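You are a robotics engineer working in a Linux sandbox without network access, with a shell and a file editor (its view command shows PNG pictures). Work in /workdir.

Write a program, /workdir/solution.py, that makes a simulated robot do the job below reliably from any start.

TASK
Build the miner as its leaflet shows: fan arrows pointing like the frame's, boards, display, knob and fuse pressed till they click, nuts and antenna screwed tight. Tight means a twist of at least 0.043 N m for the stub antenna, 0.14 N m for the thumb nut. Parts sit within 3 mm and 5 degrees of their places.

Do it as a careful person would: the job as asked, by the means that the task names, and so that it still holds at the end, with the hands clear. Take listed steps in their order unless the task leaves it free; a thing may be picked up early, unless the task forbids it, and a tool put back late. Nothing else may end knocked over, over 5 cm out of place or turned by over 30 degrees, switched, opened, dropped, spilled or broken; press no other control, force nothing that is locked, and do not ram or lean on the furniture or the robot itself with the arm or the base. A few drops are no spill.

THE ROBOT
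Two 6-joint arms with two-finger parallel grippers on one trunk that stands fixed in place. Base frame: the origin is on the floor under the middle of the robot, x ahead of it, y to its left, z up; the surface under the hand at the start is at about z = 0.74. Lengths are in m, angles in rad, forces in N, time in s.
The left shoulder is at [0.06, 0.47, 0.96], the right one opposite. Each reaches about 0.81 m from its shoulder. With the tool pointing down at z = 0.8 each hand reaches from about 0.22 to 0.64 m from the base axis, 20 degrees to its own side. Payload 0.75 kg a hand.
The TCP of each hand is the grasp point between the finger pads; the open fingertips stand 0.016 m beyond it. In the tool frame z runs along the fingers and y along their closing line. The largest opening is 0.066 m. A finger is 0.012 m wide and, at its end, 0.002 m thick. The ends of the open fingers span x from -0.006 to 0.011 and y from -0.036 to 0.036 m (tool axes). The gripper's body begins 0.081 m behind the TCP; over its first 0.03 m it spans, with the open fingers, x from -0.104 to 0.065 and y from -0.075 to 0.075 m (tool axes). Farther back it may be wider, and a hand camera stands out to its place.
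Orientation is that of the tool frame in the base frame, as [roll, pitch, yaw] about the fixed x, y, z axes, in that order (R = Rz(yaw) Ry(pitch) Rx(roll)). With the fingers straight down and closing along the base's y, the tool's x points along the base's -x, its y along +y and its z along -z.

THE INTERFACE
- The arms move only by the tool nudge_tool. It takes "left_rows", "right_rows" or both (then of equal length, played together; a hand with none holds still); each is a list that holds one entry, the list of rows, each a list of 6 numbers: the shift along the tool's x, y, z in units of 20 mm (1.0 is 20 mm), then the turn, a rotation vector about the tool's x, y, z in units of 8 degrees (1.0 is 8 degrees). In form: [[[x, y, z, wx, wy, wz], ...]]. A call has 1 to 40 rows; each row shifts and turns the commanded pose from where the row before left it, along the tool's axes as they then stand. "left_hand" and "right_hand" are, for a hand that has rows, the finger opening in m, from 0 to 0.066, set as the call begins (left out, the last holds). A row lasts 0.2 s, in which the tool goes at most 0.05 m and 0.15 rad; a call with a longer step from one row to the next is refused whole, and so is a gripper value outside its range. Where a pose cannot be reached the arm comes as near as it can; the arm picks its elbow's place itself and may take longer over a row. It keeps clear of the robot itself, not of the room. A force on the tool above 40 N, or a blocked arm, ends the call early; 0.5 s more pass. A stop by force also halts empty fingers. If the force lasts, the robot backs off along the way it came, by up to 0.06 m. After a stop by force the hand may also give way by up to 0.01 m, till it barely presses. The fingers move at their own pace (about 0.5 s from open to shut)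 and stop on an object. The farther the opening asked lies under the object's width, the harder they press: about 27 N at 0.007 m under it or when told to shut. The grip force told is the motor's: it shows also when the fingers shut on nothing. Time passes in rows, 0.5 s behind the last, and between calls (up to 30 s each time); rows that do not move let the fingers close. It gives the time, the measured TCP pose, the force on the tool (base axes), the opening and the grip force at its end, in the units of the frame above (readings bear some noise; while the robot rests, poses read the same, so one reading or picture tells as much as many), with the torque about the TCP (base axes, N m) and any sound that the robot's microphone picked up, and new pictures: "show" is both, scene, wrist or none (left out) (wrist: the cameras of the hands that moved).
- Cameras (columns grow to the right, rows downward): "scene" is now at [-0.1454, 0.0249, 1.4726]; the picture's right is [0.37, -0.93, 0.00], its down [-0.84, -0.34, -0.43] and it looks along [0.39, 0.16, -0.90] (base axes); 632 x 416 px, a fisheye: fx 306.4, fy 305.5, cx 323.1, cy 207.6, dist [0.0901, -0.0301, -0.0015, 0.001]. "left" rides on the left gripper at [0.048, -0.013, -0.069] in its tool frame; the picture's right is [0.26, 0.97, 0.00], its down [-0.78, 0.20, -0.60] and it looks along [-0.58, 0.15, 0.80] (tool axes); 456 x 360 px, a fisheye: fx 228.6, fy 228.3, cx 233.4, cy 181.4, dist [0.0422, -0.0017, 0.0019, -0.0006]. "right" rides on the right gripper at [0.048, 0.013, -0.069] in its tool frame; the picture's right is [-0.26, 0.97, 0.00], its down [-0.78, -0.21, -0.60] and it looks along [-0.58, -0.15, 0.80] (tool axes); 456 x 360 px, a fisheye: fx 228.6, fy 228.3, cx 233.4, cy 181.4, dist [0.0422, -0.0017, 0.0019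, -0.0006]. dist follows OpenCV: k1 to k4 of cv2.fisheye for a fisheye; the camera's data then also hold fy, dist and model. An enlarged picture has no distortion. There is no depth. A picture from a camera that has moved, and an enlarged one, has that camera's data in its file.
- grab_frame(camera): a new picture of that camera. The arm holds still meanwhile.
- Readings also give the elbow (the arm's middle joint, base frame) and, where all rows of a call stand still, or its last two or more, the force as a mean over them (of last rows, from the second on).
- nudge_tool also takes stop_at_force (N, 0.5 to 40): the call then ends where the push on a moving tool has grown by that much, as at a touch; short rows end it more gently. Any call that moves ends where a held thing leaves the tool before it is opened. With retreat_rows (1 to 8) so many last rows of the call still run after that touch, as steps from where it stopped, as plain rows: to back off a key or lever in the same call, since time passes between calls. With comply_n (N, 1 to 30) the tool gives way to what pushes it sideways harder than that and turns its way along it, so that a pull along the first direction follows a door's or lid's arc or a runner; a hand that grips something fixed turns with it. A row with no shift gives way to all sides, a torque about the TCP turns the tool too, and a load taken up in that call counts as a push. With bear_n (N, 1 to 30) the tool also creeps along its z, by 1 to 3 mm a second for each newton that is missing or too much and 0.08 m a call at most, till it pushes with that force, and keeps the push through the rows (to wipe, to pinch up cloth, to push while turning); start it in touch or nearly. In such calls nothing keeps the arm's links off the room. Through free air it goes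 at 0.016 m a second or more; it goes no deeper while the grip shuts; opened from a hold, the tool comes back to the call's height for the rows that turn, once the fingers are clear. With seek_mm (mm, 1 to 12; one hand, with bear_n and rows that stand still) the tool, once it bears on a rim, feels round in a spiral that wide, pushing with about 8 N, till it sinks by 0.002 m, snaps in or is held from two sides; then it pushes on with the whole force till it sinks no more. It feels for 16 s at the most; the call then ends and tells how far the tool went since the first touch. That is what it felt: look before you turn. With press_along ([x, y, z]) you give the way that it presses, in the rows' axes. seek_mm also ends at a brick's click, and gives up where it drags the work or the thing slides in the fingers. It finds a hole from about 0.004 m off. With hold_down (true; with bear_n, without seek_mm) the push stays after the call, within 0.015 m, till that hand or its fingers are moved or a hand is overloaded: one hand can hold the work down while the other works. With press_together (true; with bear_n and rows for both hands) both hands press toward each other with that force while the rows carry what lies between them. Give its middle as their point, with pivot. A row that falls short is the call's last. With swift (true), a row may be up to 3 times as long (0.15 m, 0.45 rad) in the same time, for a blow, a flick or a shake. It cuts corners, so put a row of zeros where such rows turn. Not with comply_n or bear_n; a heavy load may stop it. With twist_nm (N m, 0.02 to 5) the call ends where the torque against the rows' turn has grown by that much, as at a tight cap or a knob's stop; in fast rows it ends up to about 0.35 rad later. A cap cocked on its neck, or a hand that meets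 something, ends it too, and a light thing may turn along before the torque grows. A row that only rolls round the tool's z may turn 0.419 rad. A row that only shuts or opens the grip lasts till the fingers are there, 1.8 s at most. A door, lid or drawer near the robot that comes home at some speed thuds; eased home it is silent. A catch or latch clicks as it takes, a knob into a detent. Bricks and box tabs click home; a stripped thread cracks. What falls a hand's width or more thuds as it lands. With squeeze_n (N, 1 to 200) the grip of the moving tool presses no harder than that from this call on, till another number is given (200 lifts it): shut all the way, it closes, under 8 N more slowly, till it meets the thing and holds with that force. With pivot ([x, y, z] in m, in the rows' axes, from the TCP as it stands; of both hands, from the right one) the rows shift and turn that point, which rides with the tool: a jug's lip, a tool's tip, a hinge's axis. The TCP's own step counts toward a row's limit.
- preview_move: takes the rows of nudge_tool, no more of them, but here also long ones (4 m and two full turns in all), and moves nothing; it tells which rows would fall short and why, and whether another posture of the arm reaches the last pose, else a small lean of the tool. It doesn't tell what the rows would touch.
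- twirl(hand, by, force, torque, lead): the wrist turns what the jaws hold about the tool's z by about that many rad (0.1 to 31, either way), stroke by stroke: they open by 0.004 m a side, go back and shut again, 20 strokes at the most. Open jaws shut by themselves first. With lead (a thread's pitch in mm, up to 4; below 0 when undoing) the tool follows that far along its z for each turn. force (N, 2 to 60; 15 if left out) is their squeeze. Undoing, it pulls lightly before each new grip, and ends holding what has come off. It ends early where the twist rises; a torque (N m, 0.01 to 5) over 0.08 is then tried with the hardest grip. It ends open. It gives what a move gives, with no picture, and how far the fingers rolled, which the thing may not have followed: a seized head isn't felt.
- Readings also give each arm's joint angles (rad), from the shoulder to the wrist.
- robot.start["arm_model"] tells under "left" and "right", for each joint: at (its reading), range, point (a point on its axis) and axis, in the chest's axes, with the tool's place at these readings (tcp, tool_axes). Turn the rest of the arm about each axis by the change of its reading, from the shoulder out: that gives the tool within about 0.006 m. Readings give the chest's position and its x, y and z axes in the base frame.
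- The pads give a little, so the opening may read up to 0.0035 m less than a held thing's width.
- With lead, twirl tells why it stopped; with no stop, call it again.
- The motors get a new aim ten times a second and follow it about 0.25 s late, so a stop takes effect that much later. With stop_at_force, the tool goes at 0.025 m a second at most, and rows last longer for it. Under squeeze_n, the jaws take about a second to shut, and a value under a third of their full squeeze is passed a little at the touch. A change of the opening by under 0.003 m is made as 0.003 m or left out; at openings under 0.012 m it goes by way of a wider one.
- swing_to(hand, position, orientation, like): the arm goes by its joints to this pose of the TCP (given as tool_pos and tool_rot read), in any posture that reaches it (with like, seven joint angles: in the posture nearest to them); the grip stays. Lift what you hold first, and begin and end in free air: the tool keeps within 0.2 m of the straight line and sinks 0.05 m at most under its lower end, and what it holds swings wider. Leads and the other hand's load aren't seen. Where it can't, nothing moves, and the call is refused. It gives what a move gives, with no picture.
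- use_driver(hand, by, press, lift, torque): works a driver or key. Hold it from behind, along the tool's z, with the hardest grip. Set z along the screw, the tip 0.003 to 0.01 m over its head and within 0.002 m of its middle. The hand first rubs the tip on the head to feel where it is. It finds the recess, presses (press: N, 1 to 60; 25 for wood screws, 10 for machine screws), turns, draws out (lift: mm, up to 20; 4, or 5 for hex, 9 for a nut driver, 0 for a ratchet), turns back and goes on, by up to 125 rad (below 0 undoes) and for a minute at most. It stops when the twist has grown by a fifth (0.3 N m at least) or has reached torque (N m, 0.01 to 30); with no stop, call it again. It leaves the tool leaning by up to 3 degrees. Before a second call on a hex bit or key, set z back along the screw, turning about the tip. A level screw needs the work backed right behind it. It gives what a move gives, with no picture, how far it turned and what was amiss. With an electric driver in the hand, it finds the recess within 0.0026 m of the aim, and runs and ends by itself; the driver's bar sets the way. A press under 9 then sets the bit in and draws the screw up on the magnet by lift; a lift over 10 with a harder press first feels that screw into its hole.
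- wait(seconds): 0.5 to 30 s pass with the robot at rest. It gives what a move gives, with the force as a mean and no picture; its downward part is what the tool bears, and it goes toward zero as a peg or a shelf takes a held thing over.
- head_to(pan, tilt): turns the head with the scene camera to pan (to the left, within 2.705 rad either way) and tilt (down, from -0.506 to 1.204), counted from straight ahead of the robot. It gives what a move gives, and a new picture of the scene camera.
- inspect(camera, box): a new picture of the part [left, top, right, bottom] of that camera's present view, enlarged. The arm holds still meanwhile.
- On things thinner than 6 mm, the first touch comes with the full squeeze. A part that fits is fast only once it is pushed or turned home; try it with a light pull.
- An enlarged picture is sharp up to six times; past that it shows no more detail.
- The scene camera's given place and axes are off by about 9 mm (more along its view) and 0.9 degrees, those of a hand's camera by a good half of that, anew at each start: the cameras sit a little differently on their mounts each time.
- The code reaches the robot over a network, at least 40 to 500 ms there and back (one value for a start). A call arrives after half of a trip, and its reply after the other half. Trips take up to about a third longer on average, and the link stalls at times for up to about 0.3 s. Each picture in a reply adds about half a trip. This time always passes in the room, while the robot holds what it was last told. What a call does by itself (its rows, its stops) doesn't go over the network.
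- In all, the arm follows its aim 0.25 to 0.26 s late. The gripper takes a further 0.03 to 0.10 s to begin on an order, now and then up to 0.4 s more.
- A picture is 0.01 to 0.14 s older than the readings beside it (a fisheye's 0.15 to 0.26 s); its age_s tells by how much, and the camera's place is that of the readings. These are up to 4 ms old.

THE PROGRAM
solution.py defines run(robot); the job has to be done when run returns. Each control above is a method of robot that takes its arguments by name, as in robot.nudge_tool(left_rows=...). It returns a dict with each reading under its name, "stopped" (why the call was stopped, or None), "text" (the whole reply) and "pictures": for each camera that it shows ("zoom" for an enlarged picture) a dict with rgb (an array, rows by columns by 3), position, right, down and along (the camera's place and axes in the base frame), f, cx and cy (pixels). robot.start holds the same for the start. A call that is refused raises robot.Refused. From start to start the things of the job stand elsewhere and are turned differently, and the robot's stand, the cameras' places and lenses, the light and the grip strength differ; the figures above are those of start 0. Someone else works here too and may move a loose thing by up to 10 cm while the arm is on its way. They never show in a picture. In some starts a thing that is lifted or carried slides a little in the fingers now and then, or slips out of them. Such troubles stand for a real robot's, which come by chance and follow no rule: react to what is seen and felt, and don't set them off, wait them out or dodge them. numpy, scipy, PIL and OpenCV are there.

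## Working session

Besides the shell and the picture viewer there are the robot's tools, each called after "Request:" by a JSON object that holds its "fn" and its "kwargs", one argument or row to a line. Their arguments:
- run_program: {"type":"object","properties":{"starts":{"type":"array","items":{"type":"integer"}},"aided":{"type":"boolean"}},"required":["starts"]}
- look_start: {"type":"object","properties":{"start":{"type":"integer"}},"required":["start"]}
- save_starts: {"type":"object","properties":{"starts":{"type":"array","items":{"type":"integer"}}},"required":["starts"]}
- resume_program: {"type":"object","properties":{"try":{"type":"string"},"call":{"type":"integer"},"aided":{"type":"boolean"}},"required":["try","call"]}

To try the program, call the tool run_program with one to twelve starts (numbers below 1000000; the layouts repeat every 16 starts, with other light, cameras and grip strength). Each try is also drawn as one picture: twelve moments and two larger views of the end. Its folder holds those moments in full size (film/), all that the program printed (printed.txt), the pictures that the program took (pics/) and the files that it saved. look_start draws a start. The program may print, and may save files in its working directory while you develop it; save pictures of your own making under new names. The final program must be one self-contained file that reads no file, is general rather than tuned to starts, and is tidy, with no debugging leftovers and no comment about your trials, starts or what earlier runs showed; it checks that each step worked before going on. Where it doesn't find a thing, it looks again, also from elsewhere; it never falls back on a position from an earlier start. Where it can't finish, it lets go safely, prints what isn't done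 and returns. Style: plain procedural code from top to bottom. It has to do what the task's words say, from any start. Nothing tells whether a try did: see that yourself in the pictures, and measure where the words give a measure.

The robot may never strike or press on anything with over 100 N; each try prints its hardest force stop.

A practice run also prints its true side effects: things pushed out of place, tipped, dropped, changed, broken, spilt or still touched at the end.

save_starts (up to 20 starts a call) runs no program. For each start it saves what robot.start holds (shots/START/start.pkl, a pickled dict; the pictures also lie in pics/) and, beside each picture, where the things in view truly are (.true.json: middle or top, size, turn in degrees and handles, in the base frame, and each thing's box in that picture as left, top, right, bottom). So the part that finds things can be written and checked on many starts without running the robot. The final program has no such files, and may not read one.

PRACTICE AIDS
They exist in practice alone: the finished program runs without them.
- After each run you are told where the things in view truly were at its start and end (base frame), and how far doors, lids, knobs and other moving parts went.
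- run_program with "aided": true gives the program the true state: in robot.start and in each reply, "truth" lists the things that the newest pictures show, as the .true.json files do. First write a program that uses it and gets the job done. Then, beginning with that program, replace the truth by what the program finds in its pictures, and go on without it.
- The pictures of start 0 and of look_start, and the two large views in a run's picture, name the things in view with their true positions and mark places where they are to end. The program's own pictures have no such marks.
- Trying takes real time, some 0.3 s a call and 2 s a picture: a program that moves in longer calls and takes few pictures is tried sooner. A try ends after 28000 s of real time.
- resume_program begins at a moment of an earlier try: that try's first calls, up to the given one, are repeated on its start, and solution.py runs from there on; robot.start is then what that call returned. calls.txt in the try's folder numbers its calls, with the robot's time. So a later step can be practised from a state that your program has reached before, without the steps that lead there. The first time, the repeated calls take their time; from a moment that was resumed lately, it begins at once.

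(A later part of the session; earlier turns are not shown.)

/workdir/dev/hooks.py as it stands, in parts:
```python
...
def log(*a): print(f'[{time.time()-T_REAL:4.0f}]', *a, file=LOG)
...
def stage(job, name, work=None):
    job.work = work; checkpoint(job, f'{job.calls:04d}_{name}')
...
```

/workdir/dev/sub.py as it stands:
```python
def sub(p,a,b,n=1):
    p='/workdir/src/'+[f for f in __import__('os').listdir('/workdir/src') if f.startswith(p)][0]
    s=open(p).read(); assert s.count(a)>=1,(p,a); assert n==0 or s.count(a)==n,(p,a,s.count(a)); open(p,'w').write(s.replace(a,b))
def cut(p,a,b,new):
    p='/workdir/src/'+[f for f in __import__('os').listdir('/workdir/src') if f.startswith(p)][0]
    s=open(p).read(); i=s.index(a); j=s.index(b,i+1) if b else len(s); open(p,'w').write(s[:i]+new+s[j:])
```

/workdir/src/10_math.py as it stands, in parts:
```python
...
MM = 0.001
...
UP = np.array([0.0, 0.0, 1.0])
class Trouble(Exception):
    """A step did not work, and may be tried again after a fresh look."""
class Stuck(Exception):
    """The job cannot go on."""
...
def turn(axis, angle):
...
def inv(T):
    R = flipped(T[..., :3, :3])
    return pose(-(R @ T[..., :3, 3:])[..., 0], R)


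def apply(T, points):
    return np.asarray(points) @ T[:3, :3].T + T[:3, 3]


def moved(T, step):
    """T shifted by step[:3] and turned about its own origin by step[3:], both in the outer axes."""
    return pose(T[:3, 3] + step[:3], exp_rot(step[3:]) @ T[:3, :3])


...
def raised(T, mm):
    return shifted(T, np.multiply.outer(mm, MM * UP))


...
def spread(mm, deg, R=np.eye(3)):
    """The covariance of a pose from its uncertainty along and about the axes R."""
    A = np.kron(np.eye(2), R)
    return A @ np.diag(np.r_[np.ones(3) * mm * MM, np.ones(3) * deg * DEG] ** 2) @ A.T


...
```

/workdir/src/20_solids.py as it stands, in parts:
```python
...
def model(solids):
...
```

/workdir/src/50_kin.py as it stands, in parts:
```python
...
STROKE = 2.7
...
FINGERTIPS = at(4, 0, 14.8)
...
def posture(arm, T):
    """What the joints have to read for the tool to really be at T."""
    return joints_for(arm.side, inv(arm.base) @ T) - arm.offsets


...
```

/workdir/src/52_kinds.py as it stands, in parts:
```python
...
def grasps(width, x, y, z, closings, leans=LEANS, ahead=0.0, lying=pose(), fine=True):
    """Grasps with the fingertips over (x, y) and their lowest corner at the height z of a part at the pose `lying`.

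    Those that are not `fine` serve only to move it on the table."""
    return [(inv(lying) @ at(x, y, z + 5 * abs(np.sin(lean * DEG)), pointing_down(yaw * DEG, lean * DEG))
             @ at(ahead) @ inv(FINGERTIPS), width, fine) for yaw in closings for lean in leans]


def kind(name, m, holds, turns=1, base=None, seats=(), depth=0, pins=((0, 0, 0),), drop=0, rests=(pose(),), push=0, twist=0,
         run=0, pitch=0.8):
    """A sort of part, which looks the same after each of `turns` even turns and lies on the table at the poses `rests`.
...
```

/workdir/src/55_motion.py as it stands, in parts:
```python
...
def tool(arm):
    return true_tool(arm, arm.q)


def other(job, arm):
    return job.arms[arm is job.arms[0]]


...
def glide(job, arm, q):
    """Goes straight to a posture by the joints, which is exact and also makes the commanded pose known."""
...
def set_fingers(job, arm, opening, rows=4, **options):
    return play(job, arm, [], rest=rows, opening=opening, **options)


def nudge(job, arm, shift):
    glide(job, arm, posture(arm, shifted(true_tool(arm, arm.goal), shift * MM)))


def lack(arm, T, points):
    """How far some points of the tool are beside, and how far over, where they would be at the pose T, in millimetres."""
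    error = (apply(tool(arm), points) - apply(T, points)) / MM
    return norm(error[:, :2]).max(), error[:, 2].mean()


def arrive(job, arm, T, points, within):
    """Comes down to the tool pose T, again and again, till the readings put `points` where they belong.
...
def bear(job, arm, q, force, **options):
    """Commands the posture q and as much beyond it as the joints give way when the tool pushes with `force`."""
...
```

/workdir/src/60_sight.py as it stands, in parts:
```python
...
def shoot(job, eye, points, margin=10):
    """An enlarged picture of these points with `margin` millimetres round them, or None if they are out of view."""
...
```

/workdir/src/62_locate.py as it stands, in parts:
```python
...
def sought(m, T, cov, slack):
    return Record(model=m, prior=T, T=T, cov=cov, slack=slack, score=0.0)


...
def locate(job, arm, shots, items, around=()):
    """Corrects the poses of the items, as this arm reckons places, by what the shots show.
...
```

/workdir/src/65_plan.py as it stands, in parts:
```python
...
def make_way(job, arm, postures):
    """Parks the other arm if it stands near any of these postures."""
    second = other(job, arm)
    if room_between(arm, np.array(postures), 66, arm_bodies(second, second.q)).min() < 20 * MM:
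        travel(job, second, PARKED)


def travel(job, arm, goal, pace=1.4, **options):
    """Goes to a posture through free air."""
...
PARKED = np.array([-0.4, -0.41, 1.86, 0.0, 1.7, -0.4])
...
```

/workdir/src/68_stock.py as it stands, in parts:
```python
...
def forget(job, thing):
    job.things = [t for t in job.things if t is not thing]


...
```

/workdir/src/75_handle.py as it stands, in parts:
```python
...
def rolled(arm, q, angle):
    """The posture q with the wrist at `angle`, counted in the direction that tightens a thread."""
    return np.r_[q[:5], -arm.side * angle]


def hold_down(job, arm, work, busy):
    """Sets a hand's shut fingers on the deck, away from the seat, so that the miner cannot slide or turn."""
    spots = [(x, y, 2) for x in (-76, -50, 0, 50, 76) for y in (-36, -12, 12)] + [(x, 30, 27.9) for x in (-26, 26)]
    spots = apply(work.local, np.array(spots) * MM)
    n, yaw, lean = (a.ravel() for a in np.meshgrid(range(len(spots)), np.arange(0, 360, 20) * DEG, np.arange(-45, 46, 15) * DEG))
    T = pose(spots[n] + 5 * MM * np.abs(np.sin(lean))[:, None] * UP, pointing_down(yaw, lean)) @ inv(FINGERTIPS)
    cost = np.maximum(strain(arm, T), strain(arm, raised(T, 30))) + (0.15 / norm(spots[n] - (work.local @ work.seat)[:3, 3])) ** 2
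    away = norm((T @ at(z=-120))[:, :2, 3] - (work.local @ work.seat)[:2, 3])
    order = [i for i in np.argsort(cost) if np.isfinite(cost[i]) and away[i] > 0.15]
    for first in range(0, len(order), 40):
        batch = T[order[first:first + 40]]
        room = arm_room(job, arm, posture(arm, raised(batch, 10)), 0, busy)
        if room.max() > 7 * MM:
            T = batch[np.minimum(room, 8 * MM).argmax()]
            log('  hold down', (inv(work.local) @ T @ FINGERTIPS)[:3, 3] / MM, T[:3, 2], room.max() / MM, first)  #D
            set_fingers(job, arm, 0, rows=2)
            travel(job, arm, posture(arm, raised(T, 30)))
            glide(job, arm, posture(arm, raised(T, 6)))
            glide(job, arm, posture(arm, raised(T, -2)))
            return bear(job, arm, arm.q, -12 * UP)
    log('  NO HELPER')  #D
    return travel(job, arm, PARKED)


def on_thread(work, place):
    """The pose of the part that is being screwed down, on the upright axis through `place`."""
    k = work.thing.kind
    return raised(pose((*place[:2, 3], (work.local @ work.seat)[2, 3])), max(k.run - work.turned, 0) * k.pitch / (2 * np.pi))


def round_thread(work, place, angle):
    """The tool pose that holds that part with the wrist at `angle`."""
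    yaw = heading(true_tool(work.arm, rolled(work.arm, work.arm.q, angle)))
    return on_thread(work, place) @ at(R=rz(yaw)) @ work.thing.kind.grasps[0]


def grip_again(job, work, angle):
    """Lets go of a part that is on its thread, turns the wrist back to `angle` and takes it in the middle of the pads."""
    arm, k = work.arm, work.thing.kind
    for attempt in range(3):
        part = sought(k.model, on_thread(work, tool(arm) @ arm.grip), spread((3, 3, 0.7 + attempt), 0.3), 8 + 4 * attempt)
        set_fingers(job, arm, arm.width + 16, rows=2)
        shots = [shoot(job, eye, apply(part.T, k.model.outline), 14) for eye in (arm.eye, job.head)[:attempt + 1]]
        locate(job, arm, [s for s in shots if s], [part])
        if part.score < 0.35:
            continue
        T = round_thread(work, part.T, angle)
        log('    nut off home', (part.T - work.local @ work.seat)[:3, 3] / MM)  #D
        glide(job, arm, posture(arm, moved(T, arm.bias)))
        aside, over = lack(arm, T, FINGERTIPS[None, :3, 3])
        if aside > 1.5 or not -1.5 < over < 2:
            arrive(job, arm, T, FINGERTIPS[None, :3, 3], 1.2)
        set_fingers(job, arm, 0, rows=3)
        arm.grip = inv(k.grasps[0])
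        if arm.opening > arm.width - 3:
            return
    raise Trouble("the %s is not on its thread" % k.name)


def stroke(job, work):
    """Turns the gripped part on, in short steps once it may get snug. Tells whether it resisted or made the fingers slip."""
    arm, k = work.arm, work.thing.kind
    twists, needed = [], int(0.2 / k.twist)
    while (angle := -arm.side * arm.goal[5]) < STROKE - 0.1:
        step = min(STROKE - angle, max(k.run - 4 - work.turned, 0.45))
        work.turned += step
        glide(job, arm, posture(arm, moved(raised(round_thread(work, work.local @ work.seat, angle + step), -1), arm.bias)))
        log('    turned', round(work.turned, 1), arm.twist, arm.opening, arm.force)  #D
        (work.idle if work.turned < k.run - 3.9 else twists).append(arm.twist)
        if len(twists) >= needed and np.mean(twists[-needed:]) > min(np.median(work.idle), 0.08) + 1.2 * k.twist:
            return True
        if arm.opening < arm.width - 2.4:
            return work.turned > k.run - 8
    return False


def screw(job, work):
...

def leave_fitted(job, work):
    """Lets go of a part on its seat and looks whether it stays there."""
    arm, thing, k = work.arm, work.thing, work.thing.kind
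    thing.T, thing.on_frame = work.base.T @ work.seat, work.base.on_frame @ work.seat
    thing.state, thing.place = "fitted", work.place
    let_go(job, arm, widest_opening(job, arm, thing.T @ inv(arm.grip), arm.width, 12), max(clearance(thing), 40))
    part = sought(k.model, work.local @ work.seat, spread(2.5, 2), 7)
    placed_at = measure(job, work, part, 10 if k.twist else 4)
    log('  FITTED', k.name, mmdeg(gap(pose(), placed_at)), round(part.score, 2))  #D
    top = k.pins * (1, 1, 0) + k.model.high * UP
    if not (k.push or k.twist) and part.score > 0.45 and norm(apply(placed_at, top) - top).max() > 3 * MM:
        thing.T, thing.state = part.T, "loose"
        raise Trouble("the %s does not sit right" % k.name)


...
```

```bash
cd /workdir; grep -v 'locate\|arrive' runs/066_start49/log.txt | cut -c1-220 | tail -80
```

```text
[ 402]     nut off home [ 0.41 -2.24  3.72]
[ 415]     turned 10.7 0.06 18.5 [-5.1 -5.4  9.6]
[ 417]     nut off home [-3.99 -2.71  3.01]
[ 428]     turned 16.1 0.09 18.5 [-6.4 -5.9 12.1]
[ 431]     nut off home [-4.18 -2.55  2.26]
[ 442]     turned 21.5 0.08 18.5 [-5.9 -5.  10.6]
[ 445]     nut off home [-4.14 -2.48  1.76]
[ 459]     turned 26.9 0.07 18.5 [-5.1 -4.  10.7]
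[ 461]     nut off home [-3.85 -2.97  0.91]
[ 475]     turned 32.0 0.06 18.5 [-5.7 -5.2 12.4]
[ 477]     turned 32.3 0.04 18.5 [-4.5 -4.7 11. ]
[ 477] checkpoint 0598_late call 598
[ 479]     nut off home [-3.58 -2.83  0.23]
[ 494] TQ 32.7 [0.03 0.   0.01 0.01] [0.2  0.15 0.14 0.14] 18.7 [-4.6 -6.6  4.6] [(69.0, array([ 358., -120.,  834.]))]
[ 502] TQ 33.1 [ 0.01  0.   -0.03 -0.01] [0.27 0.08 0.07 0.03] 18.7 [-4.  -6.2  3.8] [(46.0, array([ 358., -120.,  834.]))]
[ 510] TQ 33.5 [0.05 0.01 0.02 0.03] [0.16 0.12 0.07 0.08] 18.7 [-4.  -5.9  5.6] [(24.0, array([ 358., -120.,  834.]))]
[ 518] TQ 33.9 [0.06 0.05 0.   0.01] [0.27 0.2  0.2  0.2 ] 18.7 [-3.1 -4.1  4.4] [(2.0, array([ 358., -120.,  834.]))]
[ 526] TQ 34.3 [ 0.08  0.04  0.02 -0.01] [0.27 0.26 0.26 0.26] 18.5 [-4.4 -5.   3.6] [(-21.0, array([ 358., -120.,  833.]))]
[ 535] TQ 34.7 [0.05 0.06 0.03 0.06] [0.24 0.2  0.16 0.2 ] 18.5 [-4.3 -4.7  5. ] [(-43.0, array([ 358., -120.,  833.]))]
[ 543] TQ 35.1 [0.04 0.06 0.02 0.03] [0.3  0.23 0.21 0.19] 18.5 [-2.8 -3.5  2.3] [(-66.0, array([ 358., -120.,  833.]))]
[ 551] TQ 35.5 [0.06 0.08 0.07 0.05] [0.35 0.3  0.24 0.26] 18.5 [-1.4 -2.9  4.9] [(-88.0, array([ 358., -120.,  833.]))]
[ 559] TQ 35.9 [0.06 0.08 0.05 0.09] [0.2  0.11 0.06 0.06] 18.5 [-0.9 -0.8  5.9] [(-111.0, array([ 358., -120.,  833.]))]
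[ 567] TQ 36.3 [0.11 0.13 0.07 0.02] [0.23 0.19 0.2  0.2 ] 18.5 [-1.8 -1.7  2.4] [(-133.0, array([ 358., -120.,  833.]))]
[ 575] TQ 36.7 [0.07 0.06 0.05 0.03] [0.16 0.12 0.14 0.16] 18.5 [-0.1 -1.2  0.5] [(-156.0, array([ 358., -120.,  833.]))]
[ 583] TQ 37.1 [0.08 0.   0.05 0.1 ] [0.18 0.15 0.1  0.1 ] 18.5 [-0.5 -1.8  0.2] [(-179.0, array([ 359., -120.,  833.]))]
[ 586]     nut off home [-2.4  -2.6  -0.05]
[ 601] TQ 37.5 [ 0.1   0.    0.01 -0.03] [0.24 0.18 0.18 0.15] 18.5 [-3.8 -5.1  4.8] [(161.0, array([ 358., -119.,  833.]))]
[ 608] TQ 37.9 [ 0.02  0.01 -0.02  0.03] [ 0.12 -0.03  0.02  0.  ] 18.5 [-4.5 -5.7  3.8] [(138.0, array([ 358., -119.,  833.]))]
[ 614] TQ 38.3 [0.04 0.04 0.   0.03] [0.15 0.15 0.1  0.11] 18.5 [-3.6 -5.   4.5] [(117.0, array([ 358., -119.,  833.]))]
[ 623] TQ 38.7 [ 0.08  0.01 -0.02  0.02] [0.37 0.14 0.06 0.06] 18.5 [-4.2 -5.2  2.6] [(94.0, array([ 358., -119.,  833.]))]
[ 630] TQ 39.1 [0.14 0.05 0.02 0.06] [0.17 0.11 0.1  0.06] 18.5 [-3.1 -3.   3.6] [(72.0, array([ 358., -119.,  833.]))]
[ 637] TQ 39.5 [0.24 0.13 0.12 0.08] [0.31 0.2  0.25 0.21] 18.5 [-2.1 -2.3  2. ] [(51.0, array([ 359., -119.,  833.]))]
[ 639]     nut off home [-3.29 -2.64 -0.42]
[ 650] TQ 39.9 [0.1  0.07 0.09 0.08] [0.17 0.09 0.09 0.07] 18.9 [-3.5 -4.   3.6] [(36.0, array([ 358., -119.,  833.]))]
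[ 657] TQ 40.3 [0.23 0.22 0.19 0.16] [0.34 0.32 0.26 0.26] 18.7 [-2.8 -5.4  3.5] [(32.0, array([ 358., -119.,  833.]))]
[ 664] TQ 40.7 [0.24 0.13 0.13 0.13] [0.3  0.26 0.26 0.2 ] 18.5 [-3.  -5.4  4.6] [(32.0, array([ 358., -119.,  833.]))]
[ 671] TQ 41.1 [0.07 0.04 0.05 0.03] [0.27 0.25 0.16 0.12] 18.7 [-1.6 -2.7  6.1] [(32.0, array([ 358., -119.,  833.]))]
[ 677] TQ 41.5 [0.19 0.14 0.11 0.14] [0.28 0.23 0.19 0.19] 18.9 [-1.8 -2.2  2.9] [(32.0, array([ 358., -119.,  833.]))]
[ 683] TQ 41.9 [0.26 0.18 0.19 0.14] [0.38 0.13 0.09 0.04] 18.9 [-2.7 -2.6  0.8] [(32.0, array([ 358., -119.,  833.]))]
[ 685]     nut off home [-3.27 -2.36 -0.4 ]
[ 695] TQ 42.3 [0.17 0.16 0.16 0.1 ] [0.18 0.1  0.12 0.07] 18.9 [-3.2 -6.2  3.2] [(32.0, array([ 359., -119.,  833.]))]
[ 701] TQ 42.7 [0.28 0.22 0.19 0.16] [0.36 0.31 0.27 0.27] 18.7 [-2.3 -5.4  2.3] [(32.0, array([ 359., -119.,  833.]))]
[ 708] TQ 43.1 [0.17 0.16 0.18 0.14] [0.29 0.25 0.21 0.2 ] 18.5 [-3.4 -5.1  4.7] [(32.0, array([ 359., -119.,  833.]))]
[ 714] TQ 43.5 [0.13 0.15 0.07 0.05] [0.29 0.25 0.18 0.18] 18.7 [-2.7 -3.7  2.6] [(32.0, array([ 359., -119.,  833.]))]
[ 720] TQ 43.9 [0.18 0.12 0.11 0.11] [0.28 0.25 0.21 0.14] 18.9 [-2.9 -2.1  2.5] [(31.0, array([ 359., -119.,  833.]))]
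[ 726] TQ 44.3 [0.27 0.2  0.17 0.16] [0.42 0.3  0.26 0.26] 18.7 [-1.5 -0.9 -0.5] [(31.0, array([ 359., -119.,  833.]))]
```

```bash
cd /workdir; cat dev/sub.py; cat > /tmp/e.py <<'EOF'
exec(open('dev/sub.py').read())
cut('75','def grip_again','def leave_fitted','''def grip_again(job, work, angle):
    """Lets go of a part that is on its thread, turns the wrist back to `angle` and takes it in the middle of the pads."""
    arm, k = work.arm, work.thing.kind
    for attempt in range(3):
        part = sought(k.model, on_thread(work, tool(arm) @ arm.grip), spread((3, 3, 0.7 + attempt), 0.3), 8 + 4 * attempt)
        set_fingers(job, arm, arm.width + 16, rows=2)
        shots = [shoot(job, eye, apply(part.T, k.model.outline), 14) for eye in (arm.eye, job.head)[:attempt + 1]]
        locate(job, arm, [s for s in shots if s], [part])
        if part.score < 0.35:
            continue
        height = (part.T - work.local @ work.seat)[2, 3] / MM
        if height > 2:
            work.turned = min(work.turned, k.run - (height - 2) * 2 * np.pi / k.pitch)
        T = round_thread(work, part.T, angle)
        log('    nut off home', (part.T - work.local @ work.seat)[:3, 3] / MM)  #D
        glide(job, arm, posture(arm, moved(T, arm.bias)))
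        aside, over = lack(arm, T, FINGERTIPS[None, :3, 3])
        if aside > 1.5 or not -1.5 < over < 2:
            arrive(job, arm, T, FINGERTIPS[None, :3, 3], 1.2)
        set_fingers(job, arm, 0, rows=3)
        arm.grip = inv(k.grasps[0])
        work.axis = part.T
        if arm.opening > arm.width - 3:
            return
    raise Trouble("the %s is not on its thread" % k.name)


def turn_on(job, work, step):
    """Turns the gripped part on by an angle. Gives the twist that the wrist then feels."""
    arm = work.arm
    work.turned += step
    glide(job, arm, posture(arm, moved(raised(round_thread(work, work.axis, step - arm.side * arm.goal[5]), -1), arm.bias)))
    log('    turned', round(work.turned, 1), arm.twist, arm.opening, arm.force)  #D
    return arm.twist


def spin_down(job, work):
    """Turns the part as far as the wrist goes or the thread surely runs free, and notes the twist of that."""
    step = min(STROKE + work.arm.side * work.arm.goal[5], work.thing.kind.run - 2 - work.turned)
    if step > 0.4:
        work.idle.append(turn_on(job, work, step))


def tighten(job, work):
    """Turns the part on in a few short steps. Tells whether it has resisted, till the pads slipped round it or nearly so."""
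    arm, twists = work.arm, []
    while len(twists) < 6 and arm.sure and arm.opening > arm.width - 2.4:
        twists.append(turn_on(job, work, 0.45))
        rise = np.interp(work.turned - work.thing.kind.run, (6, 16), (0.07, 0.02))
        if len(twists) > 2 and np.mean(twists[-3:]) > np.clip(np.median(work.idle), 0.04, 0.08) + rise:
            return True
    return False


def screw(job, work):
    """Turns a part down its thread till it has resisted the hardest grip twice running."""
    arm, k, helper = work.arm, work.thing.kind, other(job, work.arm)
    sweep = [rolled(arm, arm.q, angle) for angle in np.linspace(-STROKE, STROKE, 9)]
    make_way(job, arm, sweep)
    work.turned, work.axis, work.idle, firm = 0.0, work.local @ work.seat, [], 0
    spin_down(job, work)
    holding = hold_down(job, helper, work, sweep)
    arm.held = None
    forget(job, work.thing)
    stage(job, 'held', work)  #D
    for _ in range(30):
        if holding and not helper.sure:
            glide(job, helper, helper.goal)
            bear(job, helper, helper.q, -12 * UP)
        if work.turned < k.run - 2.4:
            grip_again(job, work, -STROKE)
            spin_down(job, work)
        else:
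            grip_again(job, work, -1.4)
            firm = firm + 1 if tighten(job, work) else 0
        if firm == 2:
            break
    set_fingers(job, arm, arm.width + 16, rows=2)
    nudge(job, helper, 30 * UP)
    if firm < 2:
        raise Stuck("the %s does not get tight" % k.name)
    job.things.append(work.thing)


''')
sub('75','''            return bear(job, arm, arm.q, -12 * UP)
    log('  NO HELPER')  #D
    return travel(job, arm, PARKED)
''','''            bear(job, arm, arm.q, -12 * UP)
            return True
    log('  NO HELPER')  #D
    travel(job, arm, PARKED)
    return False
''')
sub('75','''so that the miner cannot slide or turn."""''','''so that the miner cannot slide or turn.

    Tells whether there was room for that."""''')
EOF
python3 /tmp/e.py; cat src/68_stock.py src/66_find.py
```

```text
def sub(p,a,b,n=1):
    p='/workdir/src/'+[f for f in __import__('os').listdir('/workdir/src') if f.startswith(p)][0]
    s=open(p).read(); assert s.count(a)>=1,(p,a); assert n==0 or s.count(a)==n,(p,a,s.count(a)); open(p,'w').write(s.replace(a,b))
def cut(p,a,b,new):
    p='/workdir/src/'+[f for f in __import__('os').listdir('/workdir/src') if f.startswith(p)][0]
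    s=open(p).read(); i=s.index(a); j=s.index(b,i+1) if b else len(s); open(p,'w').write(s[:i]+new+s[j:])
# ---------------------------------------------------------------- keeping track of what lies where

def new_thing(name, T):
    k = KINDS.get(name)
    return Record(name=name, kind=k, model=(k or LOOKS[name]).model, T=on_table(k, T) if k else T, state="loose",
                  on_frame=pose(), rack=None)


def on_table(k, T):
    """The pose in which a thing seen at T rests on the bare table, or T itself if it lies on something."""
    for rest in k.rests:
        for turned in k.turns[:2]:
            upright = T @ inv(rest @ turned)
            if tilt(upright) < 3 * DEG and abs(upright[2, 3] - TABLE) < 4 * MM:
                return pose((*upright[:2, 3], TABLE), rz(heading(upright))) @ rest @ turned
    return T


def loose(job, name):
    return [t for t in job.things if t.name == name and t.state == "loose"]


def fitted(job, name):
    return [t for t in job.things if t.name == name and t.state == "fitted"]


def miner(job):
    return fitted(job, "frame") + [t for t in job.things if t.state == "fitted" and t.name != "frame"]


def lacking(job, name):
    """How many things of a sort have not been found."""
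    return (LOOKS[name].count if name in LOOKS else len(KINDS[name].seats)) - sum(t.name == name for t in job.things)


def forget(job, thing):
    job.things = [t for t in job.things if t is not thing]


def in_view(job, skip=()):
    return [(STAND, pose())] + hands(job) + known_things(job, skip)


def check_known(job, shot):
    """Follows the loose things that have shifted a little, and forgets those that have gone."""
    for thing in [t for t in job.things if t.state == "loose" and t.name in LOOKS and not t.rack]:
        look, known = LOOKS[thing.name], in_view(job, [thing])
        found = judged(shot, look, slid(shot, look, thing.T, 12, known)[1], known)
        shift = norm(pixels(shot, apply(found.T, look.model.outline)) - pixels(shot, apply(thing.T, look.model.outline))).mean()
        if found.mark > look.enough and shift * shot.grain > 5 and look.sweep > 1:
            thing.T = new_thing(thing.name, found.T).T
        elif found.mark > look.enough and shift * shot.grain > 5:
            thing.T = pose((*found.T[:2, 3], thing.T[2, 3]), thing.T[:3, :3])
        elif found.mark < 0.6 * look.enough and likeness(shot, look.model, thing.T, known)[1] > 0.6:
            log('  gone', thing.name, found.mark)  #D
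            forget(job, thing)


def racked(job, rack):
    return [t for t in job.things if t.rack is rack]


def move_group(group, T):
    """Takes over a new pose of the first of some things that stand together on the table."""
    change = pose((*T[:2, 3], 0), rz(heading(T) - heading(group[0].T))) @ pose((*-group[0].T[:2, 3], 0))
    for thing in group:
        thing.T = change @ thing.T


def check_group(job, shot, group):
    """Follows things that stand together, as the miner's or a rack's do, if they have been pushed elsewhere."""
    origin, known = group[0].T, in_view(job, group)
    look = looks_of("", model([s for t in group for s in placed(t.model, inv(origin) @ t.T)]), "", 0, 0, (0, 0, 0), 120, enough=0.42)
    found = judged(shot, look, slid(shot, look, origin, 12, known)[1], known)
    if found.mark < look.enough:
        found = max(found, best_pose(shot, look, pixels(shot, origin[:3, 3]), known), key=lambda f: f.mark)
    log('  group', group[0].name, mmdeg(gap(origin, found.T)), found.mark)  #D
    if found.mark > 0.3 and norm(apply(found.T, look.model.outline) - apply(origin, look.model.outline)).max() > 6 * MM:
        move_group(group, found.T)
        job.doubt = 10


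def add_missing(job, shot):
    for look in LOOKS.values():
        for T in search(shot, look, in_view(job), lacking(job, look.name)) if lacking(job, look.name) else ():
            job.things.append(new_thing(look.name, T))
            if look.name in RACKED:
                unpack(job, job.things[-1])


def unpack(job, rack):
    """Takes a rack apart into itself and the parts that stand in it."""
    rack.model, parts = RACKED[rack.name]
    rack.T, rack.state = pose((*rack.T[:2, 3], TABLE), rz(heading(rack.T))), "fixed"
    for name, T in parts:
        job.things.append(new_thing(name, rack.T @ T))
        job.things[-1].rack = rack


def walls(outline):
    """Tall boxes, leaning back as the leaflet does, behind those sides of an outline that face the robot."""
    boxes = []
    for a, b in zip(outline, np.roll(outline, -1, axis=0)):
        length, along = norm(b - a) / MM, unit(b - a)
        if length > 30 and along[1] < -0.6:
            boxes.append((model([box(WHITE, 0, length, 0, 120, 0, 280)]), pose((*a, TABLE), rz(np.arctan2(along[1], along[0])) @ rx(-18 * DEG))))
    return boxes


def map_the_rest(job, shot):
    """Puts boxes round whatever else stands on the mat, and notes the places that the picture does not make clear."""
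    places = np.moveaxis(np.mgrid[0.2:0.84:0.004, -0.66:0.66:0.004, TABLE:TABLE + 0.5][..., 0], 0, -1)
    uv = pixels(shot, places).astype(np.float32)
    mat, hidden = (cv2.remap(mask.astype(np.uint8), uv, None, cv2.INTER_NEAREST) for mask in (shot.shades == 0, cover(shot, in_view(job))))
    table = cv2.fillConvexPoly(np.zeros_like(mat), cv2.convexHull(cv2.findNonZero(cv2.erode(mat, np.ones((5, 5))))), 1)
    strange = cv2.morphologyEx(table & ~mat & ~hidden & 1, cv2.MORPH_OPEN, np.ones((3, 3)))
    job.scenery, job.strange = [], []
    for contour in cv2.findContours(strange, cv2.RETR_EXTERNAL, cv2.CHAIN_APPROX_SIMPLE)[0]:
        points = places[contour[:, 0, 1], contour[:, 0, 0], :2].astype(np.float32)
        if points[:, 0].max() > 0.78:
            job.scenery += walls(cv2.approxPolyDP(cv2.convexHull(points), 0.008, True)[:, 0])
        else:
            (x, y), (length, width), angle = cv2.minAreaRect(points / np.float32(MM))
            job.scenery.append((model([box(WHITE, -length / 2, length / 2, -width / 2, width / 2, 0, 12)]), at(x, y, TABLE / MM, rz(angle * DEG))))
            job.strange.append((x * MM, y * MM, TABLE))
    blind = raised(pose(places[::5, ::5][(table & hidden)[::5, ::5] > 0]), 8)[:, :3, 3]
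    job.blind = blind[(distances(blind, obstacles(job)) > 8 * MM) & (np.abs(blind[:, 0] - 0.5) < 0.25)]


def survey(job):
    """Parks the arms and brings the list of things up to date by the head's camera."""
    park(job)
    shot = sort_colours(panorama(job))
    groups = [[rack] + racked(job, rack) for rack in job.things if rack.state == "fixed"]
    for group in filter(None, groups + [miner(job)]):
        check_group(job, shot, group)
    check_known(job, shot)
    add_missing(job, shot)
    map_the_rest(job, shot)
    job.surveyed = True
    log_survey(job, shot)  #D


def look_around(job, name):
    """Looks with the hands' cameras where the head sees badly, till no thing of this sort is lacking."""
    places = np.array([*np.repeat(np.reshape(job.strange, (-1, 3)), 20, axis=0), *job.blind])
    while len(places) and lacking(job, name):
        near = norm(places[:, None] - places) < 0.1
        near = near[near.sum(1).argmax()]
        points, places = np.unique(places[near], axis=0), places[~near]
        arm = job.arms[int(points[:, 1].mean() < 0)]
        watch(job, arm, points[::len(points) // 8 + 1], [other(job, arm).q], 70, (0.22, 0.27, 0.33))
        shot = shoot(job, arm.eye, points, 70)
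        if shot:
            add_missing(job, sort_colours(shot))
            log_survey(job, shot)  #D


# ---------------------------------------------------------------- finding things anywhere in a picture

PALETTE = {"mat": (105, 125, 100), "black": (40, 41, 40), "grey": (85, 88, 80), "white": (190, 190, 172),
           "green": (34, 80, 48), "teal": (35, 85, 71), "blue": (35, 60, 115), "gold": (144, 109, 38),
           "yellow": (226, 192, 24), "orange": (170, 90, 43), "red": (126, 50, 45)}
SHADES = list(PALETTE)
ALIKE = np.eye(len(SHADES))
for pair in (("black", "grey"), ("grey", "white"), ("green", "teal"), ("green", "black"), ("blue", "black"),
             ("gold", "yellow"), ("gold", "orange"), ("gold", "white"), ("red", "white")):
    ALIKE[SHADES.index(pair[0]), SHADES.index(pair[1])] = 0.6 if "grey" in pair or "yellow" in pair else 0.3
ALIKE = np.maximum(ALIKE, ALIKE.T)


def chroma(rgb):
    light = np.log(np.asarray(rgb, np.float32) + 4)
    return light[..., ::2] - light[..., 1:2]


def shades(rgb):
    """The number of the palette's colour that each colour is nearest to."""
    c = chroma(rgb)
    off = np.stack([((c - chroma(colour)) ** 2).sum(-1) for colour in PALETTE.values()], axis=-1)
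    off[..., 0] *= 1.6
    off[..., [1, 3]] = np.inf
    nearest, light = off.argmin(-1), rgb.max(-1)
    neutral = (nearest == 2) | ((nearest == 0) & ((light < 42) | (light > 185)))
    return np.where(neutral, 1 + (light > 58) + (light > 122), nearest).astype(np.uint8)


def brush(shot, mm):
    return np.ones((int(mm / shot.grain) | 1,) * 2, np.uint8)


def sort_colours(shot):
    """Names the colour of each pixel, taking the green mat as the measure for the light, and marks the backdrop."""
    rgb = cv2.GaussianBlur(shot.rgb.astype(np.float32), (0, 0), 0.9)
    uv = np.argwhere(np.ones(shot.size // 6)) * 6
    x, y, _ = on_level(shot, uv, TABLE).T
    table = rgb[tuple(uv[(x > 0.25) & (x < 0.62) & (np.abs(y) < 0.62)].T[::-1])]
    if len(table) > 100:
        greenness = -chroma(table).sum(1)
        rgb *= MAT / np.median(table[greenness >= np.percentile(greenness, 55)], axis=0).clip(10)
    shot.shades, shot.grain = shades(rgb), grain(shot, on_level(shot, shot.size / 2, TABLE)[0])
    pale = np.isin(shot.shades, [SHADES.index("white"), SHADES.index("red")]).astype(np.uint8)
    cv2.drawContours(pale, cv2.findContours(pale, cv2.RETR_EXTERNAL, cv2.CHAIN_APPROX_SIMPLE)[0], -1, 1, -1)
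    shot.backdrop = cv2.dilate(cv2.erode(pale, brush(shot, 120), borderValue=0), brush(shot, 128)) > 0
    return shot


def cover(shot, scene, wanted=None):
    """A mask of what a scene covers, or of its solids that may show in one of the `wanted` shades."""
    mask = np.zeros(shot.size[::-1], np.uint8)
    for m, T in scene:
        for s in m.solids:
            points = np.vstack([np.linspace(s.starts, s.ends, 12).reshape(-1, 3)] if m is STAND else [s.corners])
            points = apply(T, points)[apply(inv(shot.T) @ T, points)[:, 2] > 0.02]
            if len(points) and (wanted is None or (not s.clear and ALIKE[shades(s.colour), wanted].max() > 0.5)):
                cv2.fillConvexPoly(mask, cv2.convexHull(np.round(np.clip(pixels(shot, points), -2e4, 2e4)).astype(np.int32)), 1)
    return cv2.dilate(mask, brush(shot, 6)) > 0


def pixel_grid(shot, m, T, count, margin=0.0):
    corners = pixels(shot, apply(T, m.outline + margin * MM * np.sign(m.outline - m.middle) * (1, 1, 0)))
    low, high = np.clip(corners.min(0), 0, shot.size - 1), np.clip(corners.max(0), 0, shot.size - 1)
    step = max(1, int(np.sqrt(np.prod(high - low) / count)))
    return np.mgrid[int(low[0]):int(high[0]) + 1:step, int(low[1]):int(high[1]) + 1:step].reshape(2, -1).T


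def likeness(shot, m, T, known):
    """How well the colours fit a thing, how much of it is in sight, and how much of its surroundings is mat."""
    uv = pixel_grid(shot, m, T, 5000, 10)
    _, colour, owner = cast([(m, T), *known], shot, uv.astype(float))
    seen, own = shot.shades[uv[:, 1], uv[:, 0]], owner == 0
    expected = shades(colour[own])
    agree = [ALIKE[s, seen[own][expected == s]].mean() for s in np.unique(expected)]
    weights = np.sqrt([np.sum(expected == s) for s in np.unique(expected)])
    whole = np.sum(cast([(m, T)], shot, uv.astype(float))[2] == 0)
    return (weights @ agree / (weights.sum() + 1e-9), own.sum() / (whole + 1e-9),
            (np.sum(seen[owner < 0] == 0) + 10) / (np.sum(owner < 0) + 10))


def fits_better(shot, m, first, second, known):
    """Whether the second of two poses fits better in those pixels where they would look different."""
    uv = pixel_grid(shot, m, first, 12000)
    (_, a, own_a), (_, b, own_b) = (cast([(m, T), *known], shot, uv.astype(float)) for T in (first, second))
    change = tones(b) - tones(a)
    differ = (norm(change) > 0.15) & (own_a <= 0) & (own_b <= 0)
    if differ.sum() < 4:
        return False
    seen, change = shot.tones[uv[differ, 1], uv[differ, 0]], change[differ]
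    return np.sum((seen - seen.mean(0)) * (change - change.mean(0))) > 0


def seeds(shot, look, known):
    """Pixels about which there is much of a thing's colour that no known thing accounts for."""
    wanted = [SHADES.index(name) for name in look.shades]
    mask = np.isin(shot.shades, wanted) & ~cover(shot, known, wanted) & ~shot.backdrop
    k = max(1, int(look.patch / shot.grain / 8))
    small = cv2.resize(np.dstack([mask, shot.shades == 0]).astype(np.float32), None, fx=1 / k, fy=1 / k, interpolation=cv2.INTER_AREA)
    width = look.patch / shot.grain / k
    density = cv2.GaussianBlur(small[..., 0], (0, 0), 0.4 * width)
    mat = cv2.GaussianBlur(small[..., 1], (0, 0), width + 6 / shot.grain / k)
    peaks = np.argwhere((density >= cv2.dilate(density, np.ones((int(width) | 1,) * 2))) & (density > look.least) & (mat > 0.03))
    peaks = peaks[np.argsort(-(np.minimum(density, 3 * look.least) * mat)[tuple(peaks.T)])]
    uv = (peaks[:, ::-1] + 0.5) * k - 0.5
    x, y, _ = on_level(shot, uv, TABLE + look.anchor[2] * MM).T
    return uv[(x > 0.15) & (x < 0.82) & (np.abs(y) < 0.66)][:6 + 2 * look.count]


def looseness(look):
    return spread((8, 8, 1 + look.tipping / 2), (0.5 + look.tipping, 0.5 + look.tipping, 8))


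def slid(shot, look, T, reach, known):
    """The best pose, with its score, that a thing gets by sliding up to `reach` millimetres at its height."""
    small = coarse(shot, T[:3, 3], look.size / 45)
    for score, found in slide(look.model, T, small, int(reach / grain(small, T[:3, 3])) + 2, known):
        ray = found[:3, 3] - shot.T[:3, 3]
        return score, shifted(found, ray * (T[2, 3] - found[2, 3]) / ray[2])
    return 0.0, T


def judged(shot, look, prior, known):
    """The pose near `prior` that fits the picture's edges, with a mark for edges, colours and surroundings."""
    found = Record(T=prior)
    for pixel in (look.size / 45, look.size / 45, look.size / 90, 0.3, 0.3):
        found = snap(look.model, found.T, coarse(shot, prior[:3, 3], pixel), prior, looseness(look), 4, known, count=400)
    ray, sunk = found.T[:3, 3] - shot.T[:3, 3], TABLE - apply(found.T, look.model.corners)[:, 2].min()
    found.T = shifted(found.T, ray * max(sunk, 0) / ray[2])
    found.colours, found.in_sight, found.on_mat = likeness(shot, look.model, found.T, known)
    found.mark = np.sqrt(found.score * found.colours) * min(found.in_sight / 0.3, 0.75 + found.in_sight / 4, found.on_mat / 0.25)
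    return found


def best_pose(shot, look, uv, known):
    """The pose of a thing that best explains the picture about a pixel."""
    place, tries = on_level(shot, uv, TABLE + look.anchor[2] * MM)[0], []
    for rest in look.rests:
        for yaw in np.arange(0, look.sweep, 15) * DEG:
            T = pose((*place[:2], TABLE), rz(yaw)) @ at(*-np.array(look.anchor) * (1, 1, 0)) @ rest
            tries.append((*slid(shot, look, T, look.reach, known), rest))
    small = coarse(shot, place, look.size / 45)
    tries = [(snap(look.model, T, small, T, looseness(look), 6, known, count=300).score, T, rest)
             for _, T, rest in sorted(tries, key=lambda t: -t[0])[:8]]
    found, rest = max(((judged(shot, look, T, known), rest) for _, T, rest in sorted(tries, key=lambda t: -t[0])[:3]),
                      key=lambda t: t[0].mark)
    if look.sweep == 360 and found.mark > 0.35:
        half_turn = inv(rest) @ at(R=rz(np.pi)) @ rest
        turned = judged(shot, look, slid(shot, look, found.T @ half_turn, 10, known)[1], known)
        close = abs(turned.mark - found.mark) < 0.1
        if fits_better(shot, look.model, found.T, turned.T, known) if close else turned.mark > found.mark:
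            return turned
    return found


def search(shot, look, known, count):
    """Up to `count` poses of a sort of thing in a picture whose colours have been sorted."""
    poses = []
    for found in sorted((best_pose(shot, look, uv, known) for uv in seeds(shot, look, known)), key=lambda f: -f.mark):
        if found.mark > 0.3: log('   seen', look.name, mmdeg(gap(pose(), found.T))[:3], round(heading(found.T) / DEG), round(tilt(found.T) / DEG), np.round([found.mark, found.score, found.colours, found.in_sight, found.on_mat], 2))  #D
        inside = distances(apply(found.T, look.model.middle), known + [(look.model, T) for T in poses]) < -1 * MM
        if found.mark > look.enough and len(poses) < count and not inside:
            poses.append(found.T)
    return poses


RACKED = {"board rack": (BOARD_RACK, [("hash board", at(0, y + 0.7, 5, rx(2.8 * DEG))) for y in (-36, 0, 36)]),
          "panel rack": (PANEL_RACK, [("fan guard", at(0, y, 5)) for y in (-42, -14)] + [("side panel", at(0, y, 5)) for y in (14, 42)])}


def filled(name):
    rack, parts = RACKED[name]
    return model(rack.solids + [s for part, T in parts for s in placed(KINDS[part].model, T)])


def looks_of(name, m, names, patch, least, anchor, reach, sweep=360, rests=None, tipping=0, count=1, enough=0.55):
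    """How to find a thing: patches of the shades `names`, `patch` millimetres wide, lie within `reach` of its point `anchor`."""
    rests = rests or (KINDS[name].rests if name in KINDS else (pose(),))
    return Record(name=name, model=m, shades=names.split(), patch=patch, least=least, anchor=anchor, reach=reach, sweep=sweep,
                  rests=rests, tipping=tipping, count=count, enough=enough, size=norm(m.high - m.low) / MM)


LOOKS = {look.name: look for look in (
    looks_of("frame", FRAME, "green", 60, 0.08, (0, 0, 8), 30, enough=0.45),
    looks_of("board rack", filled("board rack"), "gold", 110, 0.008, (0, 0, 66), 40, enough=0.38),
    looks_of("panel rack", filled("panel rack"), "teal", 80, 0.04, (0, 28, 80), 20, enough=0.38),
    looks_of("deck", DECK, "white grey", 90, 0.2, (0, 0, 8), 35, rests=(at(z=6),), tipping=7),
    looks_of("fan", FAN, "white", 45, 0.15, (0, 0, 45), 25, count=2),
    looks_of("control board", CONTROL, "red", 40, 0.15, (0, 0, 5), 14, rests=(at(z=3),), tipping=10),
    looks_of("holder", HOLDER, "orange", 70, 0.3, (0, 0, 4), 25, enough=0.6),
    looks_of("deck cradle", DECK_CRADLE, "orange", 70, 0.15, (0, 0, 3), 40, 180),
    looks_of("control cradle", CONTROL_CRADLE, "orange", 30, 0.2, (0, 0, 5), 14, 180),
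    looks_of("bus bar", BAR, "orange", 30, 0.12, (0, 0, 6), 20, 180, count=2),
    looks_of("display", DISPLAY, "blue", 24, 0.06, (0, 0, 7), 10),
    looks_of("thumb nut", NUT, "gold", 18, 0.15, (0, 0, 9), 9, 1, count=2),
    looks_of("fuse", FUSE, "yellow gold", 14, 0.1, (0, 0, 8), 14, rests=(FUSE_FLAT, at(z=6), at(z=3.5, R=rx(20 * DEG)))),
    looks_of("antenna", ANTENNA, "black grey", 24, 0.15, (0, 0, 28), 22, 1),
    looks_of("knob", KNOB, "black grey white", 14, 0.2, (0, 0, 6), 12, 1, enough=0.62))}
```

```bash
cd /workdir; cat src/72_choose.py
```

```text
# ---------------------------------------------------------------- choosing hand, grasp and place

FERRY_COST = 5.0
CELL, CORNER = 2 * MM, np.array([0.0, -0.8])


def strain(arm, T):
    """How awkward it is to hold the tool at the poses T; infinite where the arm cannot."""
    q = posture(arm, T)
    lean, spare = np.arccos(np.clip(-T[..., 2, 2], -1, 1)), leeway(arm, q)
    cost = (lean / (25 * DEG)) ** 2 + (np.maximum(0.95 - q[..., 2], 0) / 0.33) ** 2 + (np.maximum(0.2 - spare, 0) / 0.15) ** 2
    return np.where(spare > 0.02, cost, np.inf)


def least_opening(width):
    return np.clip(width + 7, 13, 66)


def hold_costs(arm, k, places, above, scene=None):
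    """The cost of each grasp (columns) of a part at each place (rows) and `above` it, with its room in the scene."""
    T = places[:, None] @ k.grasps
    cost = np.maximum(strain(arm, T), strain(arm, raised(T, above)))
    for width in np.unique(k.widths) if scene is not None else ():
        i = np.nonzero(np.isfinite(cost) & (k.widths == width))
        if len(i[0]):
            room = hand_room(arm, T[i], least_opening(width), scene)
            cost[i] += np.where(room > 0.1 * MM, (np.maximum(3 * MM - room, 0) / (3 * MM)) ** 2, np.inf)
    return cost + 2.0 * ~k.fine


def clearance(thing):
    """How high over its grasp the hand has to be for the fingertips to pass over a thing."""
    return (thing.model.high[2] - (thing.kind.grasps[0] @ FINGERTIPS)[2, 3]) / MM + 20


def starts(thing):
    """The turns in which a thing can be taken. A small one may also be taken askew, as it swings round between the fingers."""
    k = thing.kind
    if thing.rack or len(k.turns) > 2 or norm(k.model.high - k.model.low) > 0.1:
        return k.turns
    pivots = (thing.T @ k.turns @ k.grasps[0] @ FINGERTIPS)[:, :3, 3]
    return np.concatenate([inv(thing.T) @ pose(pivots, rz(a * DEG)) @ pose(-pivots) @ thing.T @ k.turns for a in (0, 18, -18)])


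def pick_costs(job, arm, thing, scene=None):
    """The cost of each grasp (columns) of a thing in each of its starts (rows)."""
    if thing.state == "held":
        return np.where((np.arange(len(thing.kind.grasps)) == arm.grasp) & (arm.held is thing), 0, np.inf)[None]
    scene = obstacles(job, [thing]) if scene is None else scene
    costs = hold_costs(arm, thing.kind, thing.T @ starts(thing), clearance(thing), scene)
    costs[len(thing.kind.turns):] += 4
    return costs


def seat_costs(arm, k, seats, scene=None):
    """The cost of each grasp (last axis) in each turn of a part on each of the seats."""
    places = raised(seats[:, None] @ k.turns, k.drop)
    cost = hold_costs(arm, k, places.reshape(-1, 4, 4), k.depth + 14, scene).reshape(len(seats), len(k.turns), -1)
    if k.twist and len(k.turns) > 2:
        cost += np.abs(STROKE - arm.side * posture(arm, places[:, :, None] @ k.grasps)[..., 5]) / 2
    return np.where(~k.fine | ((k.twist > 0) & (k.grasps[:, 2, 2] > -0.999)), np.inf, cost)


def free_seats(job, k):
    taken = [t.place for t in fitted(job, k.name)]
    return [n for n in range(len(k.seats)) if n not in taken]


def seat_options(job, arm, thing):
    k = thing.kind
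    seats = fitted(job, k.base)[0].T @ k.seats[free_seats(job, k)]
    return seat_costs(arm, k, seats, obstacles(job, [thing]))


def easiest_pick(job, thing):
    costs = np.array([pick_costs(job, arm, thing) for arm in job.arms])
    arm, start, g = np.unravel_index(costs.argmin(), costs.shape)
    if np.isinf(costs.min()):
        raise Trouble("no hand can take the %s" % thing.name)
    return Record(thing=thing, arm=job.arms[arm], grasp=g, start=starts(thing)[start])


def direct_plan(job, thing):
    """The easiest way to take a thing to a seat in one go."""
    plans = []
    for arm in job.arms:
        picks, seats = pick_costs(job, arm, thing), seat_options(job, arm, thing)
        g = (picks.min(0) + 1.5 * seats.min((0, 1))).argmin()
        place, turned = np.unravel_index(seats[..., g].argmin(), seats.shape[:2])
        plans.append(Record(thing=thing, arm=arm, grasp=g, cost=picks[:, g].min() + 1.5 * seats[..., g].min(),
                            start=starts(thing)[picks[:, g].argmin()], spot=None,
                            place=free_seats(job, thing.kind)[place], turned=thing.kind.turns[turned]))
    return min(plans, key=lambda p: p.cost)


def table_map(scene):
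    """How far each cell of the table is from the things of a scene."""
    free = np.ones((500, 800), np.uint8)
    for m, T in scene:
        cells = np.round((apply(T, m.outline)[:, :2] - CORNER) / CELL).astype(np.int32)
        cv2.fillConvexPoly(free, cv2.convexHull(cells[:, ::-1].copy()), 0)
    return cv2.distanceTransform(free, cv2.DIST_L2, 5) * CELL


def footprint_room(table, m, places):
    sides = [np.linspace(a, b, int((b - a) / (12 * MM)) + 2) for a, b in zip(m.low, m.high)]
    points = np.array(np.meshgrid(sides[0], sides[1], sides[2][[0, -1]])).reshape(3, -1).T
    cells = np.round((carried(places, points)[..., :2] - CORNER) / CELL).astype(int)
    return table[tuple(np.moveaxis(np.clip(cells, 0, np.array(table.shape) - 1), -1, 0))].min(-1)


def table_spots(xs, ys, turns):
    x, y, yaw = (a.ravel() for a in np.meshgrid(xs, ys, np.arange(turns) * 2 * np.pi / turns))
    return pose(np.c_[x, y, np.full(len(x), TABLE)], rz(yaw))


def spot_costs(arm, thing, spots, scene=None):
    """The cost of each grasp (columns) of a thing on each spot (rows) of the table, which is taken as bare without a scene."""
    k = thing.kind
    room = np.array([hand_room(arm, spots[0] @ G, least_opening(width), []) for G, width in zip(k.grasps, k.widths)])
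    return np.where(room > 0.1 * MM, hold_costs(arm, k, spots, clearance(thing), scene), np.inf)


def ferry_plan(job, thing, spots, later, reserved=()):
    """The easiest way to set a thing down on one of the spots; later(spots, scene) is what each will cost afterwards."""
    k, scene = thing.kind, obstacles(job, [thing]) + list(reserved)
    room = footprint_room(table_map(scene), k.model, spots)
    spots, room = spots[room > 14 * MM], room[room > 14 * MM]
    options = []
    if len(spots):
        awkward = (np.maximum(55 * MM - room, 0) / (25 * MM)) ** 2 + 2 * norm(spots[:, :2, 3] - thing.T[:2, 3])
        extra = later(spots, None) + awkward
        for arm in job.arms:
            picks = pick_costs(job, arm, thing)
            options += [(c, n, arm, picks) for n, c in enumerate((picks.min(0) + spot_costs(arm, thing, spots)).min(1) + extra)]
    best = Record(cost=np.inf)
    for least, n, arm, picks in sorted(options, key=lambda o: o[0])[:150]:
        if least >= best.cost - 0.3:
            break
        spot = spots[n:n + 1]
        cost = picks.min(0) + spot_costs(arm, thing, spot, scene)[0] + later(spot, scene) + awkward[n]
        if cost.min() < best.cost:
            g = cost.argmin()
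            best = Record(thing=thing, arm=arm, grasp=g, start=starts(thing)[picks[:, g].argmin()], spot=spot[0], cost=cost[g])
    return best


def resting_spots(k):
    spots = table_spots(np.arange(0.25, 0.56, 0.025), np.arange(-0.45, 0.46, 0.03), 12)
    return spots @ k.rests[0] if k.rests else spots[:0]


def onward_costs(job, thing, seats):
    """Tells what it costs to take a thing from a spot onward, given the cost of each grasp there for each arm."""
    return lambda spots, scene: np.min([(spot_costs(arm, thing, spots, scene) + 1.5 * seat).min(1)
                                        for arm, seat in zip(job.arms, seats)], axis=0)


def best_plan(job, things):
    """The easiest next move toward fitting one of these things: straight to a seat, or to a handier spot first."""
    plan = min((direct_plan(job, thing) for thing in things), key=lambda p: p.cost)
    for thing in things if plan.cost > FERRY_COST else ():
        seats = [seat_options(job, arm, thing).min((0, 1)) for arm in job.arms]
        ferry = ferry_plan(job, thing, resting_spots(thing.kind), onward_costs(job, thing, seats))
        ferry.cost += FERRY_COST
        plan = min(plan, ferry, key=lambda p: p.cost)
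    return plan


def seats_on_frame(k):
    return k.seats if k.base == "frame" else seats_on_frame(KINDS[k.base])[0] @ k.seats


def work_costs(job, places):
    """How hard the whole job would be with the frame at each of these places."""
    total = np.zeros(len(places))
    for k in list(KINDS.values())[1:]:
        seats = (places[:, None] @ seats_on_frame(k)).reshape(-1, 4, 4)
        plain = Record(**{**vars(k), "turns": k.turns[:2]})
        costs = 1.5 * np.stack([seat_costs(arm, plain, seats).min(1).reshape(len(places), len(k.seats), -1) for arm in job.arms], 2)
        picks = [np.array([pick_costs(job, arm, t, []).min(0) for arm in job.arms]) for t in job.things if t.kind is k]
        picks += [np.array([[FERRY_COST], [0.0]])] * (len(k.seats) - len(picks))
        each = [(costs + (np.minimum(p, p.min() + FERRY_COST + 1) if k.rests else p)).min((2, 3)) for p in picks]
        total += np.min([sum(np.minimum(e[:, n], 100) for e, n in zip(each, order))
                         for order in permutations(range(len(k.seats)))], axis=0)
    return total


MINER = model([box(BLACK, -85, 85, -45, 45, 0, 100)])


def can_take(job, thing, scene):
    return any(np.isfinite(pick_costs(job, arm, thing, scene)).any() for arm in job.arms)


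def work_place(job, frame):
    """Where the frame is best built on, and the loose parts that have to be moved first. Its own place is the first in line."""
    parts = [t for t in job.things if t is not frame and t.kind and t.kind.rests]
    fixed = obstacles(job, parts + [frame])
    places = table_spots(np.arange(0.26, 0.47, 0.02), np.arange(-0.08, 0.17, 0.02), 24)
    places = np.r_[frame.T[None], places[footprint_room(table_map(fixed), FRAME, places) > 20 * MM]]
    room = footprint_room(table_map(fixed), FRAME, places)
    near = np.array([footprint_room(table_map([(t.model, t.T)]), FRAME, places) < 30 * MM for t in parts]).reshape(-1, len(places))
    near[:, 0] = False
    picks = [pick_costs(job, arm, frame).min(0) for arm in job.arms]
    least = work_costs(job, places) + (np.maximum(45 * MM - room, 0) / (15 * MM)) ** 2 + 4 * near.sum(0)
    least[1:] += 3 + np.min([(p + spot_costs(arm, frame, places[1:])).min(1) for arm, p in zip(job.arms, picks)], axis=0)
    best = Record(cost=np.inf)
    for n in np.argsort(least)[:60]:
        if least[n] >= best.cost:
            break
        if n and np.isinf([p + spot_costs(arm, frame, places[n:n + 1], fixed) for arm, p in zip(job.arms, picks)]).all():
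            continue
        first = [t for t, flags in zip(parts, near) if flags[n] or not can_take(job, t, job.scenery + [(MINER, places[n])])]
        stuck = [t for t in first if not can_take(job, t, job.scenery + [(FRAME, frame.T)])]
        cost = least[n] + 4 * (len(first) - near[:, n].sum()) + 50 * len(stuck)
        if cost < best.cost:
            best = Record(cost=cost, T=places[n], new=n > 0, first=first)
    log('work place', best.T[:2, 3], heading(best.T) / DEG, best.cost, 'stay', least[0], [t.name for t in best.first])  #D
    return best
```

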